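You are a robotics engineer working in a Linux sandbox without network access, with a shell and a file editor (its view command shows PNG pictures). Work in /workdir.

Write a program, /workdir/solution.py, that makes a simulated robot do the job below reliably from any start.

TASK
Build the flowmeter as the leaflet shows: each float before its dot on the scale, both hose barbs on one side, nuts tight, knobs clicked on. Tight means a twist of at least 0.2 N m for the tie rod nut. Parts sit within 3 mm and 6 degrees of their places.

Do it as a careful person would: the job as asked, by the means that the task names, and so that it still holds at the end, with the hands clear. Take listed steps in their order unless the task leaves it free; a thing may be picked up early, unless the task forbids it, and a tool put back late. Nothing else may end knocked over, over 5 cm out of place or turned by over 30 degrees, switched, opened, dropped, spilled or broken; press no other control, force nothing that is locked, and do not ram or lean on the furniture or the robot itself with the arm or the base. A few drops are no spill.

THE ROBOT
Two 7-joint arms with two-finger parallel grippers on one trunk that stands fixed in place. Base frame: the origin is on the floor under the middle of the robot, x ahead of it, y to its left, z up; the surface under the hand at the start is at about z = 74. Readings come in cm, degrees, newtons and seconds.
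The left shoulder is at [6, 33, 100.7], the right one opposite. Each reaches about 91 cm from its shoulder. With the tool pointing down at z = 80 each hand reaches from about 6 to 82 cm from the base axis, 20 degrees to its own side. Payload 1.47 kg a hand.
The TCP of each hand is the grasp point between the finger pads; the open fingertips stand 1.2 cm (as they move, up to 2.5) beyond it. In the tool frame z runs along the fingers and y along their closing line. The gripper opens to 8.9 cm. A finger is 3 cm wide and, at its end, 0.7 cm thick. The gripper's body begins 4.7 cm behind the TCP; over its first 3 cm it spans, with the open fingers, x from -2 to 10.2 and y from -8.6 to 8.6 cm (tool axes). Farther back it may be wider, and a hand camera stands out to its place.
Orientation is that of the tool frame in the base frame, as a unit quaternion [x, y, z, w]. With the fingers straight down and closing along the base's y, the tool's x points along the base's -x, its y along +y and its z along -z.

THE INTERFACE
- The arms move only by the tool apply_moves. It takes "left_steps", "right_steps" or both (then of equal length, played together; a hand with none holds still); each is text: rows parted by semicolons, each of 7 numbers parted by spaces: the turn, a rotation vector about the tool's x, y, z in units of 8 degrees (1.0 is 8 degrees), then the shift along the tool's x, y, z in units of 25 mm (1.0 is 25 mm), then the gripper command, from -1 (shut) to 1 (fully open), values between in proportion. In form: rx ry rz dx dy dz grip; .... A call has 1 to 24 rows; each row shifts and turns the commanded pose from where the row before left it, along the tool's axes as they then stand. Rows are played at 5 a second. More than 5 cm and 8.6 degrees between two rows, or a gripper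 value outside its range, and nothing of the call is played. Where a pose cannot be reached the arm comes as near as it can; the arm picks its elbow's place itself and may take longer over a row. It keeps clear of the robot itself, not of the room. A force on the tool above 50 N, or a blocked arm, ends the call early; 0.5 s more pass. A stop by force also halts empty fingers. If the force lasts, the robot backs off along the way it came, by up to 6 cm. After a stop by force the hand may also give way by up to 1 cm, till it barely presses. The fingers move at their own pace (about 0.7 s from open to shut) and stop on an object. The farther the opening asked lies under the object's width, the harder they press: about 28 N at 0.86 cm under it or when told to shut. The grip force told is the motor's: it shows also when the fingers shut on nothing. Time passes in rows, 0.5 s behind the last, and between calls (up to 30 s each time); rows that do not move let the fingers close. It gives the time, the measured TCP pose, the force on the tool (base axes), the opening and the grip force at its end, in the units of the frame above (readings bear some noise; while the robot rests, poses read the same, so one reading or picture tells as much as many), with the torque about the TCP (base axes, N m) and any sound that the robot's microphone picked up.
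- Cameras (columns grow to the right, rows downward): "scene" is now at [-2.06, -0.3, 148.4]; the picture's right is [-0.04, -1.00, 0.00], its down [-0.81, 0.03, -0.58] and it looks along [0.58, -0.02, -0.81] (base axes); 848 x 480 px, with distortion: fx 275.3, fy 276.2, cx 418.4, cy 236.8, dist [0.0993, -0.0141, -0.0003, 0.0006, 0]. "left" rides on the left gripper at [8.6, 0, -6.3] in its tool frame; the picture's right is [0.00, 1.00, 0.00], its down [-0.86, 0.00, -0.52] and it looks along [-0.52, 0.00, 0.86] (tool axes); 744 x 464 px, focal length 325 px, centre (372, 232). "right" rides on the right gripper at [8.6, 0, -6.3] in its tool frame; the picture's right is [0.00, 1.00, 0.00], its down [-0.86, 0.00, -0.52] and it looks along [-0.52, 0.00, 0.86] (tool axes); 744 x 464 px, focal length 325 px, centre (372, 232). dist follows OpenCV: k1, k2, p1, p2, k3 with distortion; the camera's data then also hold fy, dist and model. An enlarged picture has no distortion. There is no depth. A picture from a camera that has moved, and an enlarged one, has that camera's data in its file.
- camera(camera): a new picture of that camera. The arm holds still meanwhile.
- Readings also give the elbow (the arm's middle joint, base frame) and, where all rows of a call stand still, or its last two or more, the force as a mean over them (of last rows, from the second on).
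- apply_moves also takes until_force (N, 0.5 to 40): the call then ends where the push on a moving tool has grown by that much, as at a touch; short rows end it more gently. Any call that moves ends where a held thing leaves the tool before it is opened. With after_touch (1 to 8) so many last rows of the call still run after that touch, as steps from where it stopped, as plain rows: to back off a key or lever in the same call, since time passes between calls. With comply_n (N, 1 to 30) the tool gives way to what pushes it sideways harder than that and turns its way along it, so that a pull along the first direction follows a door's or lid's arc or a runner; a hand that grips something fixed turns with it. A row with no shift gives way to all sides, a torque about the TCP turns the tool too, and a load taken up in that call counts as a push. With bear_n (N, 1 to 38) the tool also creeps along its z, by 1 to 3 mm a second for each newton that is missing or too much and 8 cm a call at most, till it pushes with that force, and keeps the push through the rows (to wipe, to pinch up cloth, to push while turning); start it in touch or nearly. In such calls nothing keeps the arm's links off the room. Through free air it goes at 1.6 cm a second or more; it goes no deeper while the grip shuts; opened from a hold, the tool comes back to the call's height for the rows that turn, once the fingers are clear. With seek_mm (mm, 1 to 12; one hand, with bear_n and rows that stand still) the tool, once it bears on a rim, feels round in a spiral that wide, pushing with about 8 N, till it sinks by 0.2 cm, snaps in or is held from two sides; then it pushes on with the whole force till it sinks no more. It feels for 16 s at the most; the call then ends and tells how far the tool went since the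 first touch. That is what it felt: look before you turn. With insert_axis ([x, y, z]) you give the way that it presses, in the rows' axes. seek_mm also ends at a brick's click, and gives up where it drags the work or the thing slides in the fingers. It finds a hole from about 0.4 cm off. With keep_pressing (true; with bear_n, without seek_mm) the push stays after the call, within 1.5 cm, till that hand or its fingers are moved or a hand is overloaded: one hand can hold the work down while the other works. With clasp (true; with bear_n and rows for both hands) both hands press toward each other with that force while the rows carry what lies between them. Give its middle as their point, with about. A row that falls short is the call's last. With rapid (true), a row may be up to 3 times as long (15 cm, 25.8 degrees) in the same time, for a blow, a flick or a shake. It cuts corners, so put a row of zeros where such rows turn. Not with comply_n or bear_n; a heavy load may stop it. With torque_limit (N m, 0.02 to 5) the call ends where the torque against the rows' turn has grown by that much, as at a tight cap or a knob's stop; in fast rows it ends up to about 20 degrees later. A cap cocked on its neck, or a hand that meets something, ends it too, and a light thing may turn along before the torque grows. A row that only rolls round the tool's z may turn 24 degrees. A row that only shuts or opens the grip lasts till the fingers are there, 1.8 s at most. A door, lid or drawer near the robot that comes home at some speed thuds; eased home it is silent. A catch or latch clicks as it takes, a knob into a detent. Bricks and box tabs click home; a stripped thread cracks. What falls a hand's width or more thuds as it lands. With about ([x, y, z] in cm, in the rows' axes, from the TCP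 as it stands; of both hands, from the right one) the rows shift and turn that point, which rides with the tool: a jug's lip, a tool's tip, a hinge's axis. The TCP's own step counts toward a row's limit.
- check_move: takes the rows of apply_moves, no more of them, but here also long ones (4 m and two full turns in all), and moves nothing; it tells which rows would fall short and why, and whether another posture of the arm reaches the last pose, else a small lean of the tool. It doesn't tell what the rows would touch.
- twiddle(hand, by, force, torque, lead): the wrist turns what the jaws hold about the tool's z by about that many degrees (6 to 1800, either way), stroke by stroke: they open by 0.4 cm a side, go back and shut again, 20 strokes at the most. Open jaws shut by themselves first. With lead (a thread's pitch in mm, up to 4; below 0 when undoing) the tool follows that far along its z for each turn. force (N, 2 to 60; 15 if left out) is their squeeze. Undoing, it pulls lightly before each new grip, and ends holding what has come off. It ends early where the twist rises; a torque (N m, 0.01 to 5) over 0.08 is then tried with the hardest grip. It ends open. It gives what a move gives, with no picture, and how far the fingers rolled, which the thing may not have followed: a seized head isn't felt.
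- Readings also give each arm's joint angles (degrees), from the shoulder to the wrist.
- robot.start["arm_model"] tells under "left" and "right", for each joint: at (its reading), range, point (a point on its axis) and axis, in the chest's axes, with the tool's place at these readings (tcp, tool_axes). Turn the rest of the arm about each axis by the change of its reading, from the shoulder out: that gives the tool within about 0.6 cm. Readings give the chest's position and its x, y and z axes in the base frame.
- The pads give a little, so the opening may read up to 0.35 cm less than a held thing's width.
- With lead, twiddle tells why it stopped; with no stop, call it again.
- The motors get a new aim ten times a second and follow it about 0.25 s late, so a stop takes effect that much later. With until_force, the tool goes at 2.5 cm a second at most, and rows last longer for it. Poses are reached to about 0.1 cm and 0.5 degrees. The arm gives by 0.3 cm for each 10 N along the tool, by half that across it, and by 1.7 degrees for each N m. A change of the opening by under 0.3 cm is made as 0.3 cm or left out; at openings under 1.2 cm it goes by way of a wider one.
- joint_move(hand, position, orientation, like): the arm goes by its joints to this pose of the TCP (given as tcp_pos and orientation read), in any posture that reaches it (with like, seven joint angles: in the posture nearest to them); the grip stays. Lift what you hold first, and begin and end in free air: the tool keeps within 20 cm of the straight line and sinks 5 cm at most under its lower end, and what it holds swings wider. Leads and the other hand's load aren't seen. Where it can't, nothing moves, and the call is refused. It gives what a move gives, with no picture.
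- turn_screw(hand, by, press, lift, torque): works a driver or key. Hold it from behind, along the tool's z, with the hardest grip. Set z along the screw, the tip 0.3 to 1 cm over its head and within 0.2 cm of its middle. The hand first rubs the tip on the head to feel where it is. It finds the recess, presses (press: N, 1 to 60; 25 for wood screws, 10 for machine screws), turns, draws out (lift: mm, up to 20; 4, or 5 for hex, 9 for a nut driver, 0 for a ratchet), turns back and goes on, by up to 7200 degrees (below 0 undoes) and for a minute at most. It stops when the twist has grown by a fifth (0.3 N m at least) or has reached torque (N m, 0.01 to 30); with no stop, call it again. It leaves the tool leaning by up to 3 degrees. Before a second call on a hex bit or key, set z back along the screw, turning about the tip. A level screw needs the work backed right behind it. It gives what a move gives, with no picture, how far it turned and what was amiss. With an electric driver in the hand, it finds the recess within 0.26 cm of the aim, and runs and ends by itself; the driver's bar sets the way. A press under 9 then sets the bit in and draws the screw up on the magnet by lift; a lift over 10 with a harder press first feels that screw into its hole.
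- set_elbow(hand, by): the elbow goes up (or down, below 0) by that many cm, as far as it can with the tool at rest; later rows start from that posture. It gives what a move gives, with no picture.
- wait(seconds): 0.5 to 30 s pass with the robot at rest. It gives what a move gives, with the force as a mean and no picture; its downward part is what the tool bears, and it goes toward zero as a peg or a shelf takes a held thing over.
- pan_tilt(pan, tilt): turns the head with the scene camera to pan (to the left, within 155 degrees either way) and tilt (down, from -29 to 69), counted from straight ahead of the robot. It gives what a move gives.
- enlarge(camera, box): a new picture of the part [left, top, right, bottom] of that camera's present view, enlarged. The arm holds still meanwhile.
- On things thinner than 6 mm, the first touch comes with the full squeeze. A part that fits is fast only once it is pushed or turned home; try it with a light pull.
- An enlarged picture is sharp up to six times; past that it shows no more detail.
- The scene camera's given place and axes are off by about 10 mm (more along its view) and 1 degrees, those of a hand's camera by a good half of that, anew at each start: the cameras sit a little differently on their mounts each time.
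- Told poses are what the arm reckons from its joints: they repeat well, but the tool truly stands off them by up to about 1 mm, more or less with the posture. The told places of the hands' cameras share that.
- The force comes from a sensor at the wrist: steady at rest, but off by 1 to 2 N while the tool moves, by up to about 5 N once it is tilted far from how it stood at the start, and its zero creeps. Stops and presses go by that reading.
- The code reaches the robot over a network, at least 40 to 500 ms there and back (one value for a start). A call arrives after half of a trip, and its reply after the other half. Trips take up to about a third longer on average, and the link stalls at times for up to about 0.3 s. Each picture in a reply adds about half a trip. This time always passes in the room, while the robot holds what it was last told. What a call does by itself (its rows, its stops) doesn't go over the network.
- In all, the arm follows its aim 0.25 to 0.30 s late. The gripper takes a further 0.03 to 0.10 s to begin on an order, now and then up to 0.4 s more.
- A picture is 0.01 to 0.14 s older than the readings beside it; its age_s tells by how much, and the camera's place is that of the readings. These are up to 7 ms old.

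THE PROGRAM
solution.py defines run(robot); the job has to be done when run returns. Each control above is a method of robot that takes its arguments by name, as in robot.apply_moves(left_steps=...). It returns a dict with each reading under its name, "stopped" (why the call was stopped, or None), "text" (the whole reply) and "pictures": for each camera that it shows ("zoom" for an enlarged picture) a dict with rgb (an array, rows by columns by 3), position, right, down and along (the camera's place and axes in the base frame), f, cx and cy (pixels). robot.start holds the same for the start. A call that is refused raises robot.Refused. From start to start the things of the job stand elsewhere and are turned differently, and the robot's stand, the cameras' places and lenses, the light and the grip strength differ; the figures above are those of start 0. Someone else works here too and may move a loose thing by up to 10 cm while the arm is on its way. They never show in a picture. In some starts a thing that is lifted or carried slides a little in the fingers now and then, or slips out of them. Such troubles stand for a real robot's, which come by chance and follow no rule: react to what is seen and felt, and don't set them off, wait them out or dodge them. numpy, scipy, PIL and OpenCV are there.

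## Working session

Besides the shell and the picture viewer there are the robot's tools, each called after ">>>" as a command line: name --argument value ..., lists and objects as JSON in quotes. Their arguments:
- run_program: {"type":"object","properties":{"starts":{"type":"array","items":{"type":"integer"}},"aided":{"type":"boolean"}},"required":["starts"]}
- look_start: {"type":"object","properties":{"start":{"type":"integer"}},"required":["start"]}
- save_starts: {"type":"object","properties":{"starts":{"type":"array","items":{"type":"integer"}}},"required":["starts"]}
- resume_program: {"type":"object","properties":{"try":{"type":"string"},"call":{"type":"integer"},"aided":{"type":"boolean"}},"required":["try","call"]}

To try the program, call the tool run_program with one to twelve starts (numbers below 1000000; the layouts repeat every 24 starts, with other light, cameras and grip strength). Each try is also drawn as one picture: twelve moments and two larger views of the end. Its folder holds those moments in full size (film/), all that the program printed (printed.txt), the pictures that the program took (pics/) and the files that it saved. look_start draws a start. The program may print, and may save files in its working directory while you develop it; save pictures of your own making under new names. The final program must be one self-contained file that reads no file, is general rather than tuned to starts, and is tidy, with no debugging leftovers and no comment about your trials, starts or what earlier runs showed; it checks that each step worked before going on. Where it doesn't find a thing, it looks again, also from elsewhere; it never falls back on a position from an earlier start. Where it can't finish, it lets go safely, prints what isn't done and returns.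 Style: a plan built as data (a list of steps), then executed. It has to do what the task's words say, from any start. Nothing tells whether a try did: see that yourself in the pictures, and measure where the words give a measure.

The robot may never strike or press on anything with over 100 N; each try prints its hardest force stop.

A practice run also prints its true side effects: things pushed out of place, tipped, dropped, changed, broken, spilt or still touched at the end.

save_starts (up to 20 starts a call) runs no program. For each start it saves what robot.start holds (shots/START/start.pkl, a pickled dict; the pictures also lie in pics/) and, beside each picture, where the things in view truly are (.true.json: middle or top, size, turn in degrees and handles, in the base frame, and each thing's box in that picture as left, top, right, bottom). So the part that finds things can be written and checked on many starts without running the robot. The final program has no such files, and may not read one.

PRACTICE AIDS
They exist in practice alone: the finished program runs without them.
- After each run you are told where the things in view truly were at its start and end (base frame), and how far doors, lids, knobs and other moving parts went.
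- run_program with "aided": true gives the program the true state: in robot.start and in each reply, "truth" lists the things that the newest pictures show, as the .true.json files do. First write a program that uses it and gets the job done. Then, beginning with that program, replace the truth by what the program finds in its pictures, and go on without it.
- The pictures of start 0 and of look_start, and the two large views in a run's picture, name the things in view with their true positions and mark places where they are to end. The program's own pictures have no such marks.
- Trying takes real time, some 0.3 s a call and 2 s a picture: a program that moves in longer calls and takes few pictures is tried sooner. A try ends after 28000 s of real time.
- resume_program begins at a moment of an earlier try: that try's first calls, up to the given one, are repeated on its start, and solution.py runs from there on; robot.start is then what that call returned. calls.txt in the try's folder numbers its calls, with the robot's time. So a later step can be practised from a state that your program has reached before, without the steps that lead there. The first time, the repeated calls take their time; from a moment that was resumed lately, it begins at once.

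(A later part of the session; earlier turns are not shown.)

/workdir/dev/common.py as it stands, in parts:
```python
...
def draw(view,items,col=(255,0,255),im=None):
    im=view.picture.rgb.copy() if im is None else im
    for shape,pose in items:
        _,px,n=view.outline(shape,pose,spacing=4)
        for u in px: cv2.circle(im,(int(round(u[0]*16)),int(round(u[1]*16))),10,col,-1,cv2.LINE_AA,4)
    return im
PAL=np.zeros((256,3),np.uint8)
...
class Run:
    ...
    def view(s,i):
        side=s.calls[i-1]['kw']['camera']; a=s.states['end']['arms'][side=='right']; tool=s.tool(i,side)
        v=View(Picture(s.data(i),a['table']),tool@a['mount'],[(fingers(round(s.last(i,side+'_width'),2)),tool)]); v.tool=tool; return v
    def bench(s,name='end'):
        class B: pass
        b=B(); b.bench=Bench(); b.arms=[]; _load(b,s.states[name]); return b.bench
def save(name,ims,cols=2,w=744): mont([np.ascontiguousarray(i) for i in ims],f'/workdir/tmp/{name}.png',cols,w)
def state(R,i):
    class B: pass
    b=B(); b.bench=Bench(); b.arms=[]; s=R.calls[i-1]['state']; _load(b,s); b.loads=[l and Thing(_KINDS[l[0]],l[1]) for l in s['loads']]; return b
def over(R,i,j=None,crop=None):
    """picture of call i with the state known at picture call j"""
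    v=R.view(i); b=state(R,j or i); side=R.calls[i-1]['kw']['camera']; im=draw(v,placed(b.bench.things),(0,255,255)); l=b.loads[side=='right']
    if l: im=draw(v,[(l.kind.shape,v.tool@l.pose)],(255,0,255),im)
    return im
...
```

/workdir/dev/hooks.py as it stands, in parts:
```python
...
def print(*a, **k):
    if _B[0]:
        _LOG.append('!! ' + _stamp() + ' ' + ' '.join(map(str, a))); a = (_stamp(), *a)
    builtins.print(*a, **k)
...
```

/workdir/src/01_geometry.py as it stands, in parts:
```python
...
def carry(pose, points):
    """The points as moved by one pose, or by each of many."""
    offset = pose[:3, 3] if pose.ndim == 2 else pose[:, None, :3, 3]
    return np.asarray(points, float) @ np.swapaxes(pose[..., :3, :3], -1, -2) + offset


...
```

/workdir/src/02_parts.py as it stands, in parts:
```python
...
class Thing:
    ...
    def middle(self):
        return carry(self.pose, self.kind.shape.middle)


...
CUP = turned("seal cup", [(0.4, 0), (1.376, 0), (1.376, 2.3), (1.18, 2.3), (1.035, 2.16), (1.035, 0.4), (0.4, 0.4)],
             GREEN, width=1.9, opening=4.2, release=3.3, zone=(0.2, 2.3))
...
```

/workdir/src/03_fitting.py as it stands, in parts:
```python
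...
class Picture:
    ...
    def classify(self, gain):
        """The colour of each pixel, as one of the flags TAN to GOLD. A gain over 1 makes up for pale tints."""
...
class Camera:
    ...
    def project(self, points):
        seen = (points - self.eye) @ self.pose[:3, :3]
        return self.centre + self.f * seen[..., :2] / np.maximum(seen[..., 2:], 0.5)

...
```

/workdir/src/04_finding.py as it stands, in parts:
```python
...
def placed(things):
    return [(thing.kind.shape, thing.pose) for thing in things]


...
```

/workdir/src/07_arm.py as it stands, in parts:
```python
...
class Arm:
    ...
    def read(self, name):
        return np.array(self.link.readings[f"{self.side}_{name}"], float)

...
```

```bash
cd /workdir; cat > dev/t34.py <<'E'
exec(open('/workdir/dev/fake.py').read())
R=Run('034_start141')
for c in sorted(R.files):
    if 70<c<96:
        b=state(R,c); print(c,R.calls[c-1]['control'],[(np.round(t.middle[:2],1),t.lost) for t in b.bench.things if t.kind is CUP])
E
python dev/t34.py; F="grep -v tumbled\|stops\ so\ far\|trued"; sed -n '/== nut 1/,/== nut 2/p' runs/034_start145/log.txt | cut -c1-330 | grep -v 'locate\|hold\|route'; sed -n '/== knob 2/,/== knob 3/p' runs/034_start149/log.txt | cut -c1-200| grep -v 'locate\|hold\|route\|refit'
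```

```text
75 enlarge [(array([59.3, -7.5]), False), (array([ 68.4, -44.8]), False), (array([ 60.2, -57. ]), False)]
77 camera [(array([ 68.4, -44.8]), False), (array([ 60.2, -57. ]), False), (array([53.6, -8.3]), False)]
79 enlarge [(array([ 68.4, -44.8]), False), (array([ 60.2, -57. ]), False), (array([53.6, -8.3]), False), (array([59.3, -7.5]), True)]
82 camera [(array([ 68.4, -44.8]), False), (array([ 60.2, -57. ]), False), (array([53.6, -8.3]), False)]
84 enlarge [(array([ 68.4, -44.8]), False), (array([ 60.2, -57. ]), False), (array([53.6, -8.3]), False), (array([59.3, -7.5]), True)]
86 camera [(array([ 68.4, -44.8]), False), (array([ 60.2, -57. ]), False), (array([53.6, -8.3]), False)]
88 enlarge [(array([ 68.4, -44.8]), False), (array([ 60.2, -57. ]), False), (array([53.6, -8.3]), False), (array([59.3, -7.5]), True)]
90 camera [(array([ 68.4, -44.8]), False), (array([ 60.2, -57. ]), False), (array([53.6, -8.3]), False)]
92 enlarge [(array([ 68.4, -44.8]), False), (array([ 60.2, -57. ]), False), (array([53.6, -8.3]), False), (array([59.3, -7.5]), True)]
== nut 1  call 337  t 784 cpu 204
   [339 788s] examine nut sup 0.94/144 [ 65.57 -28.49  74.04] rot [0. 0. 0.] 
   [342 794s] grip nut 2.56 27.5 [-0.7 -0.2  0. ]
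   [346 800s] refit base sup 0.90/862 [0.03 0.06 0.13] rot [-0.1 -0.   0.4]
   [351 813s]   felt [ 0.02 -0.07  0.05] [ 1.1 -0.6 -2.5]
   [352 822s] twiddle ['fingers rolled: 240.0', 'strokes: 2'] [-0.37 -0.03  0.38] [-0.35 -0.  ]
   [354 838s] twiddle ['fingers rolled: 0.0', 'strokes: 0', 'stopped: the grip shut on nothing'] [ 0.23 -0.13  1.04] [ 0.21 -0.14]
!! [356 842s] nut 1: the nut has not become tight
   [360 850s] crossing 0.3940858079831309 [ 55.59 -10.53  92.53]
   [363 854s] crossing 0.3543885479615427 [ 55.01 -11.79  90.43]
   [364 854s] fallen nut (np.float64(0.46), 144) (np.float64(0.44), 152) (np.float64(0.92), 36) (np.float64(0.92), 36)
   [364 854s] study nut sup 0.92/455 [ 55.94 -11.28  90.66] 36 
   [366 862s] refit base sup 0.85/414 [-0.14 -0.14  0.08] rot [-0.1  0.2  0.3]
   [367 862s] inspect nut sup 0.88/317 [0.15 0.1  0.09] rot [ 0.2  0.4 -0. ]
   [373 874s] grip nut 2.56 28.3 [-0.3  0.8 -0.3]
   [377 879s] refit base sup 0.87/1267 [-0.01  0.07 -0.07] rot [0.1 0.1 0. ]
   [381 894s]   felt [0.01 0.04 0.  ] [0.  0.3 0.4]
   [382 910s] twiddle ['fingers rolled: 240.0', 'strokes: 2'] [ 0.49  0.44 -0.04] [0.   0.18]
   [384 970s] twiddle ['fingers rolled: 900.0', 'strokes: 6'] [ 0.47  0.48 -0.34] [0.04 0.05]
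   [386 1031s] twiddle ['fingers rolled: 900.0', 'strokes: 6'] [ 0.37  0.36 -0.49] [-0.06 -0.05]
   [388 1056s] twiddle ['fingers rolled: 132.0', 'strokes: 3', 'stopped: the twist at the wrist rose to the torque asked for'] [-0.44  0.42 -0.51] [-0.01  0.03]
   [391 1059s] verify nut sup 0.97/213 [ 0.02 -0.03 -0.06] rot [ 0.  -0.1 -0. ]
== nut 2  call 391  t 1059 cpu 232
== knob 2  call 380  t 1161 cpu 195
   [382 1164s] examine knob sup 0.95/146 [38.13 17.31 74.01] rot [0. 0. 0.] 
   [387 1172s] grip knob 2.01 27.6 [-0.6  0.7  1.1]
   [393 1192s]   felt [-0.   -0.03  0.34] [-0.3 -0.3 -0.2]
   [402 1211s]   felt [0.01 0.07 0.37] [-0.1  0.3  0.6]
   [408 1228s]   felt [-0.01 -0.03  0.37] [-0.1 -0.6  1.1]
   [414 1244s]   felt [-0.01 -0.02  0.37] [-1.   0.5  0.6]
   [420 1262s]   felt [ 0.06 -0.06  0.35] [-0.2 -0.6 -0.2]
   [429 1281s]   felt [0.07 0.03 0.4 ] [0.1 0.3 0.1]
   [435 1298s]   felt [0.04 0.   0.59] [-0.2  0.1  0.5]
!! [436 1300s] knob 2: the knob does not go in
   [442 1322s]   felt [ 0.01 -0.04  0.42] [-0.1  0.5  0.2]
   [451 1342s]   felt [-0.02 -0.04 -0.28] [ 0.1 -0.2  0.8]
   [456 1351s] press  [ 0.02  0.01 -0.27] [ 0.  -0.2  1.1]
   [457 1352s] press  [ 0.04 -0.01 -0.28] [0.5 0.5 4.8]
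   [458 1353s] press  [ 0.09 -0.05 -0.31] [-1.3  1.6  9.8]
   [459 1354s] press  [ 0.09 -0.04 -0.32] [-3.5  1.3 14.6]
   [460 1355s] press  [ 0.08 -0.03 -0.33] [-3.9  1.1 18.5]
   [461 1356s] press  [ 0.08 -0.02 -0.34] [-4.1  2.3 23. ]
   [462 1357s]   robot: ['heard: snap']
   [462 1357s] press snap [-0.01  0.02 -0.42] [-2.9  1.3 25.5]
   [465 1360s] verify knob sup 0.96/213 [ 0.03 -0.02 -0.04] rot [-0.1 -0.2 -0. ]
== knob 3  call 465  t 1360 cpu 281
```

```bash
cd /workdir; sed -n '/== float 2/,/== float stop 1/p' runs/034_start154/log.txt | cut -c1-200| grep -v 'locate\|route\|refit'; sed -n '/== scale plate/,/== valve block/p' runs/034_start154/log.txt | cut -c1-200| grep -v 'locate\|route\|refit\|tumbled\|trued'; grep -h "^!!\|float 0\.\| float [01]" runs/034_start*/log.txt | grep "] float [01]\." | awk '{printf "%s ", substr($NF,1,4)}'
```

```text
== float 2  call 152  t 322 cpu 76
   [156 332s] crossing 0.29947971287848857 [47.24 32.89 74.98]
   [159 337s] crossing 0.33455772835914027 [47.48 32.82 75.08]
   [160 337s] fallen red float (np.float64(0.94), 1) (np.float64(0.94), 1) (np.float64(0.83), 179) (np.float64(0.83), 179) (np.float64(0.99), 0) (np.float64(0.99), 0) (np.float64(0.7), 180) (np.float6
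   [160 337s] study red float sup 0.99/347 [47.43 32.91 75.06] 0 
   [160 337s] plan left red float cost 2.7 lean 15/15 pick [47.39 32.77 77.63] hdg -105/-57 hold [-1.1   0.    3.51] to [ 57.76 -13.37  90.13]
   [163 346s] inspect red float sup 0.00/224 [0. 0. 0.] rot [0. 0. 0.]
!! [163 346s] float 2: the red float is not where it was
   [167 352s] crossing 0.36108861661371744 [41.7  25.08 75.6 ]
   [170 356s] crossing 0.3751019430794576 [41.74 25.12 75.5 ]
   [171 356s] fallen red float (np.float64(0.94), 0) (np.float64(0.93), 0) (np.float64(0.86), 180) (np.float64(0.86), 180) (np.float64(0.98), 0) (np.float64(0.98), 0) (np.float64(0.7), 180) (np.float6
   [171 356s] study red float sup 0.98/318 [41.71 25.1  75.19] 0 
   [176 377s] inspect red float sup 0.94/230 [ 0.01 -0.02 -0.01] rot [-0.5  0.3 -0. ]
   [176 377s] plan right red float cost 1.4 lean 7/7 pick [41.61 24.9  77.47] hdg 60/18 hold [-0.2   0.    3.39] to [ 57.44 -13.32  89.85]
   [182 386s] grip red float 1.2 28.2 [ 0.  -0.3  0.1]
   [187 394s] hold red float sup 0.85/275 [-0.02  0.02 -0.1 ] rot [ 0.5  0.7 -0. ]
   [187 394s] hold red float sup 0.85/276 [-0.02  0.02 -0.1 ] rot [ 0.5  0.7 -0. ]
   [187 394s] mouth flow tube sup 0.86/243 [-0.  0.  0.] rot [-0. -0. -0.]
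   [192 407s]   felt [-0.02  0.07 -0.  ] [ 0.   0.1 -0.2]
   [195 410s] float 0.36904761904761907
== float 3  call 195  t 410 cpu 98
   [201 427s] crossing 0.3948384855911906 [51.94 22.72 75.57]
   [204 432s] crossing 0.42870258745199075 [51.92 22.8  75.27]
   [205 432s] fallen gold float (np.float64(0.98), 0) (np.float64(0.98), 0) (np.float64(0.82), 180) (np.float64(0.82), 180) (np.float64(1.03), 0) (np.float64(1.02), 0) (np.float64(0.83), 180) (np.floa
   [205 432s] study gold float sup 1.03/356 [51.92 22.74 75.07] 0 
   [205 432s] plan left gold float cost 2.3 lean 7/7 pick [51.92 22.99 77.5 ] hdg -90/-58 hold [-0.22  0.    3.54] to [ 54.74 -10.59  90.02]
   [208 442s] inspect gold float sup 0.93/224 [0.02 0.01 0.  ] rot [ 0.   0.1 -0. ]
   [208 442s] plan left gold float cost 1.7 lean 7/7 pick [51.95 22.99 77.51] hdg -90/-73 hold [-0.22  0.    3.54] to [ 54.8  -10.57  90.02]
   [211 449s] grip gold float 1.16 28.3 [0.8 0.5 0. ]
   [216 458s] hold gold float sup 0.95/200 [-0.02 -0.    0.01] rot [-0.1  0.3  0. ]
   [216 458s] hold gold float sup 0.95/200 [-0.02 -0.    0.01] rot [-0.1  0.4  0. ]
   [216 458s] mouth flow tube sup 0.88/263 [-0.03 -0.01 -0.  ] rot [ 0. -0.  0.]
   [220 469s]   felt [ 0.07 -0.09 -0.05] [ 0.3  0.4 -0.3]
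   [223 472s] float 0.023809523809523808
   [226 474s] float 0.0
   [229 480s] float 0.011904761904761904
!! [243 525s] The gold float was felt to go in, but it does not show clearly.
== float stop 1  call 243  t 525 cpu 134
== scale plate  call 354  t 791 cpu 193
   [356 799s] plan right scale plate cost 2.8 lean 0/0 pick [ 64.63 -31.33  85.56] hdg 93/-43 hold [-1.9   0.   11.02] to [ 57.27 -16.58  87.22]
   [362 808s] grip scale plate 0.41 25.6 [ 0.3 -0.8 -0.4]
   [363 810s]   robot: ['stopped in row 7 (right hand): the held thing left the tool; the commanded pose is now the measured one']
!! [363 810s] scale plate: the scale plate has slipped out of the fingers
   [370 819s] trace scale plate sup 0.89/324 [ 64.78 -33.11  79.83] (0, -86) 
   [372 832s] trace scale plate sup 0.90/469 [ 64.78 -33.09  79.87] (0, -87) 
   [373 851s] plan right scale plate cost 3.0 lean 0/0 pick [ 64.89 -34.97  85.6 ] hdg -87/137 hold [-1.9  -0.   11.02] to [ 54.47 -14.01  87.19]
   [374 853s] plan right scale plate cost 3.0 lean 0/0 pick [ 64.89 -34.97  85.6 ] hdg -87/137 hold [-1.9  -0.   11.02] to [ 54.47 -14.01  87.19]
   [378 860s] grip scale plate 0.41 25.7 [ 0.  -0.8 -0.1]
   [386 885s]   square [-1.28  0.54 -0.11] [-0.3 -0.6  0.3]
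   [393 897s]   square [1.19 0.5  1.38] [ 0.5 -0.7 -0.1]
   [394 898s]   hangs [-0.04  0.    0.1 ] rot [ 0.   0.2 -0. ]
   [398 909s]   lead-in [ 0.02 -0.   -0.37] 1.0 [ 0.8 -1.3 -0.5] [0.08 0.01 0.01]
   [400 915s]   felt [-0.05  0.09  0.09] [0.6 0.2 0.6]
   [405 920s] verify scale plate sup 0.87/153 [ 0.06  0.04 -0.07] rot [ 0.1 -0.1 -0.2]
== valve block  call 405  t 920 cpu 234
0.78 0.39 0.44 0.75 0.48 0.45 0.70 0.36 0.33 0.40 0.39 0.55 0.72 0.42 0.38 0.45 0.30 0.33 0.55 0.39 0.15 0.33 0.61 0.45 0.45 0.61 0.30 0.46 0.91 0.36 0.02 0.0 0.01 0.70 0.54 0.46 
```

View /workdir/runs/034_start154/film.png

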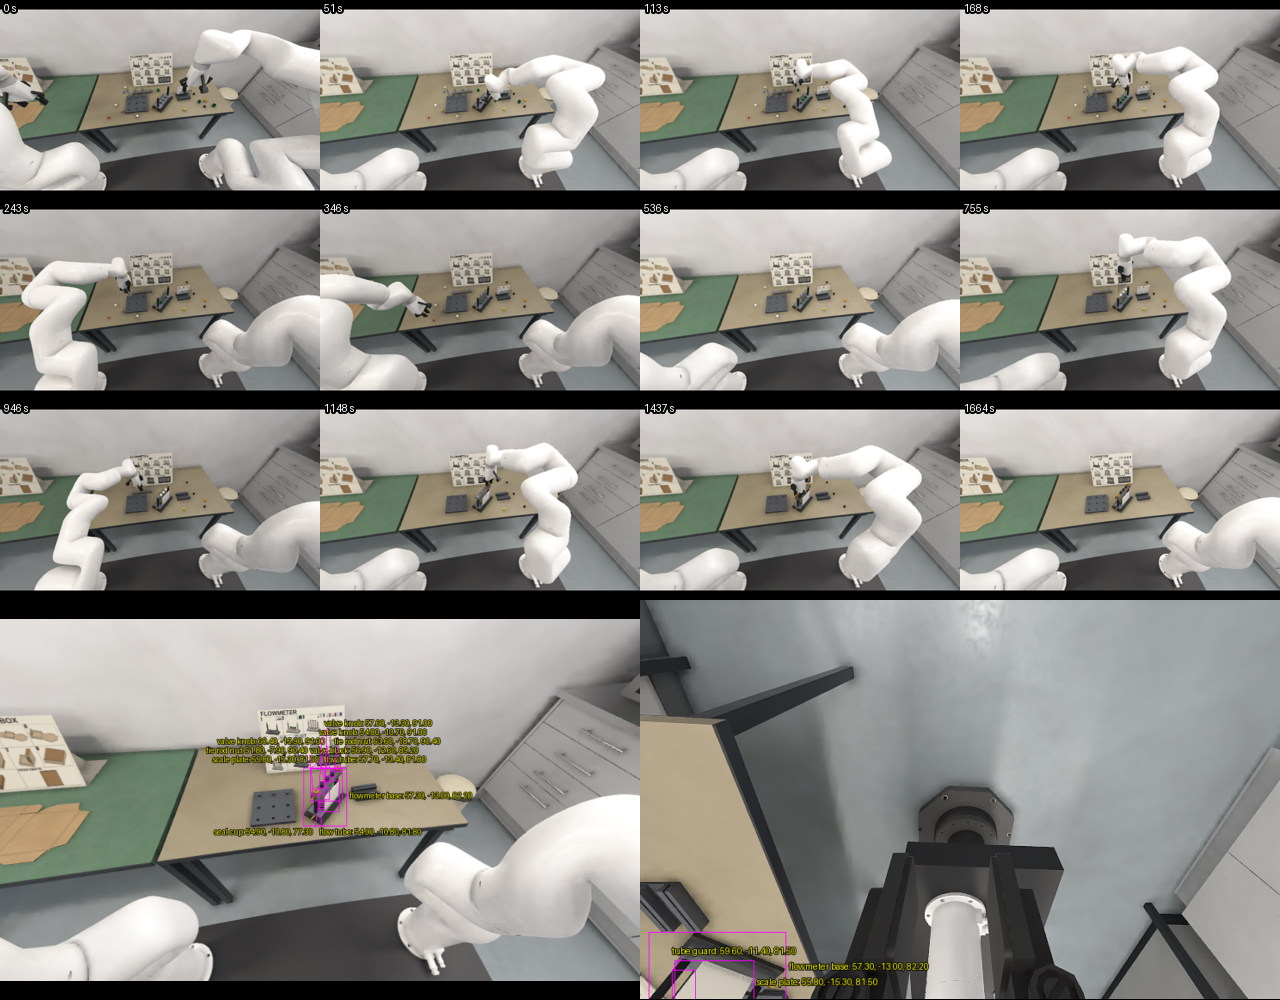

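```bash
cd /workdir; cat > dev/t35.py <<'E'
exec(open('/workdir/dev/fake.py').read())
R=Run('034_start154'); ims=[]
for c in (223,226,229):
    v=R.view(c); b=state(R,c); f=[t for t in b.bench.things if t.kind.name=='gold float'][0]
    ims+=[draw(v,placed([f])),PAL[v.picture.classify(1.5)]]
    px=np.round(v.project(carry(f.pose,f.kind.shape.cloud))).astype(int); t=v.picture.tint[px[:,1],px[:,0]]-v.picture.table; print(np.percentile(t,(10,50,90),axis=0))
R=Run('034_start149')
cs=[c for c in sorted(R.files) if 388<c<450 and R.calls[c-1]['control']=='enlarge']
for c in (cs[0],cs[2],cs[-2],cs[-1]): ims.append(over(R,c,min(k for k in R.files if k>c)) if 0 else over(R,c))
save('t35',ims,2,600)
E
python dev/t35.py;  sed -n '/== knob 2/,/== knob 3/p' runs/034_start149/log.txt | cut -c1-200| grep  'hold\|refit\|felt\|plan'; grep -h -A30 "== knob" runs/034_start*/log.txt | grep felt | awk '{print $4,$5,$6,$7}' | tr '\n' ';'; grep -n "^KNOB" -A5 src/02*.py
```

```text
   [382 1164s] plan left knob cost 0.9 lean 0/0 pick [38.13 17.31 76.72] hdg 75/68 hold [0.   0.   2.71] to [48.62 13.95 93.17]
   [391 1178s] hold knob sup 0.97/320 [ 0.04 -0.   -0.01] rot [-0.  -0.3 -0. ]
   [391 1178s] hold knob sup 0.97/320 [ 0.04 -0.   -0.01] rot [-0.  -0.3 -0. ]
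   [391 1178s] refit base sup 0.87/1267 [0.04 0.03 0.06] rot [-0.   0.  -0.1]
   [393 1192s]   felt [-0.   -0.03  0.34] [-0.3 -0.3 -0.2]
   [397 1194s] hold knob sup 0.97/320 [ 0. -0. -0.] rot [-0.  0. -0.]
   [397 1194s] hold knob sup 0.97/320 [ 0. -0. -0.] rot [-0.  0. -0.]
   [397 1194s] refit base sup 0.85/1320 [ 0.08 -0.01 -0.05] rot [ 0. -0. -0.]
   [402 1211s]   felt [0.01 0.07 0.37] [-0.1  0.3  0.6]
   [406 1214s] hold knob sup 0.97/320 [-0. -0.  0.] rot [-0.1  0.   0. ]
   [406 1214s] hold knob sup 0.97/320 [-0. -0. -0.] rot [-0.1  0.   0. ]
   [406 1214s] refit base sup 0.86/1268 [-0.01  0.01  0.07] rot [-0.  -0.1  0. ]
   [408 1228s]   felt [-0.01 -0.03  0.37] [-0.1 -0.6  1.1]
   [412 1230s] hold knob sup 0.97/321 [0. 0. 0.] rot [ 0.  -0.1  0. ]
   [412 1230s] hold knob sup 0.97/321 [0. 0. 0.] rot [ 0.  -0.1  0. ]
   [412 1230s] refit base sup 0.82/1262 [-0.11 -0.04  0.02] rot [-0.   0.1  0.1]
   [414 1244s]   felt [-0.01 -0.02  0.37] [-1.   0.5  0.6]
   [418 1247s] hold knob sup 0.96/321 [-0. -0.  0.] rot [-0.  -0.1  0. ]
   [418 1247s] hold knob sup 0.97/321 [-0. -0.  0.] rot [-0.  -0.1  0. ]
   [418 1247s] refit base sup 0.88/1267 [ 0.06 -0.01 -0.07] rot [-0.  -0.  -0.1]
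   [420 1262s]   felt [ 0.06 -0.06  0.35] [-0.2 -0.6 -0.2]
   [424 1264s] hold knob sup 0.96/321 [0. 0. 0.] rot [ 0. -0.  0.]
   [424 1264s] hold knob sup 0.96/321 [0. 0. 0.] rot [ 0. -0. -0.]
   [424 1264s] refit base sup 0.88/1264 [0.01 0.02 0.04] rot [0.1 0.  0.1]
   [429 1281s]   felt [0.07 0.03 0.4 ] [0.1 0.3 0.1]
   [433 1284s] hold knob sup 0.97/321 [-0. -0. -0.] rot [-0.   0.1  0. ]
   [433 1284s] hold knob sup 0.97/321 [-0. -0. -0.] rot [-0.   0.1 -0. ]
   [433 1284s] refit base sup 0.86/1279 [ 0.01  0.01 -0.04] rot [ 0. -0.  0.]
   [435 1298s]   felt [0.04 0.   0.59] [-0.2  0.1  0.5]
   [440 1307s] hold knob sup 0.97/321 [-0. -0.  0.] rot [-0. -0. -0.]
   [440 1307s] hold knob sup 0.97/321 [-0. -0.  0.] rot [-0. -0. -0.]
   [440 1307s] refit base sup 0.89/1315 [-0.12  0.04 -0.06] rot [ 0.1  0.1 -0.1]
   [442 1322s]   felt [ 0.01 -0.04  0.42] [-0.1  0.5  0.2]
   [446 1324s] hold knob sup 0.97/321 [0. 0. 0.] rot [-0.  -0.1  0. ]
   [446 1324s] hold knob sup 0.97/321 [ 0. -0. -0.] rot [-0.  -0.1  0. ]
   [446 1324s] refit base sup 0.87/1340 [ 0.07 -0.07  0.09] rot [-0.2 -0.1 -0.1]
   [451 1342s]   felt [-0.02 -0.04 -0.28] [ 0.1 -0.2  0.8]
[0.01 0.01 0.38] [-0.4;[ 0.01 -0. -0.18];[ 0.03 0.09 -0.28];[ 0.01 0.01 -0.25];[ 0.02 -0.01 0.36];[0.05 0.04 0.25] [0.;[ 0.05 -0.1 0.26];[-0.02 -0.03 0.27] [-0.3;[-0.06 -0.08 -0.25] [;[ 0.05 -0.07 0.33];[-0.01 -0.01 -0.27] [-0.4;[ 0.07 -0.1 0.25];[ 0.04 -0.01 0.32];[ 0.05 -0.07 0.28];[0.02 0.03 0.34] [-0.2;[ 0.03 -0.04 0.32];[0.05 0.03 0.42] [-0.5;[ 0.04 0.03 -0.25];[ 0.02 0.03 -0.24];[-0.04 -0.03 -0.26] [-0.5;[-0.01 -0.01 0.32] [;[0.04 0. 0.38] [-0.2;[0.02 0.01 0.49] [0.1;[-0.01 0.08 0.33] [-0.5;[-0.07 0.02 0.4 ];[ 0.12 0.01 -0.2;[-0.03 -0. 0.35] [-0.1;[ 0. 0.01 -0.3;[-0. -0.02 0.29] [-0.1;[0. 0.01 0.35] [-0.2;[ 0.02 0.04 -0.24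];[ 0.05 -0.04 -0.03];[-0.03 0.02 -0.22] [-0.1;[0.01 0. 0.39] [-0.6;[ 0.01 0.01 -0.21];[ 0.04 -0.01 0.34];[0.06 0.01 0.33] [;[ 0.03 -0.06 0.38];[0.04 0.01 0.44] [-0.6;[ 0.12 -0.04 -0.3;[-0.01 0.04 0.35] [-0.1;[ 0.01 0.03 -0.28];[-0. -0.07 0.4 ];[-0.01 0.01 -0.23] [0.;[-0. -0.03 0.34] [-0.3;[0.01 0.07 0.37] [-0.1;[-0.01 -0.03 0.37] [-0.1;[-0.01 -0.02 0.37] [-1.;[ 0.06 -0.06 0.35];[0.07 0.03 0.4 ];[0.03 0.03 0.43] [;[-0.02 0.06 -0.18] [0.4;[-0.01 0.05 0.34] [-0.2;[ 0.03 0.01 -0.24];[0. 0.03 0.35] [0.;[-0.01 -0.03 -0.28] [-0.1;[ 0.01 -0.02 -0.03];[-0.05 0.02 0.36] [0.2;[ 0.02 -0.05 -0.28];[ 0.02 0.05 -0.25];[0.02 0.09 0.23] [0.1;[-0.01 0.05 -0.3 ];121:KNOB = turned("knob", [(0.4, 0), (0.973, 0), (0.973, 1.53), (0.853, 1.69), (0, 1.69), (0, 1.1), (0.4, 1.1)],
122-              DARK, width=2.0, opening=3.6, release=2.8, zone=(0.2, 1.53))
123-SMALL = [CUP, *FLOATS, STOP, NUT, KNOB]
124-
125-PEGS = [shift(x, 6.5, 1.5) for x in (-6.5, 0, 6.5)]
126-RACK = Kind("rack", Shape(Traceback (most recent call last):
  File "/workdir/dev/t35.py", line 6, in <module>
    px=np.round(v.project(carry(f.pose,f.kind.shape.cloud))).astype(int); t=v.picture.tint[px[:,1],px[:,0]]-v.picture.table; print(np.percentile(t,(10,50,90),axis=0))
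                                                                            ~~~~~~~~~~~~~~^^^^^^^^^^^^^^^^^
IndexError: index -745 is out of bounds for axis 1 with size 744
```

View /workdir/tmp/t35.png

```text
The path /workdir/tmp/t35.png does not exist. Please provide a valid path.
```

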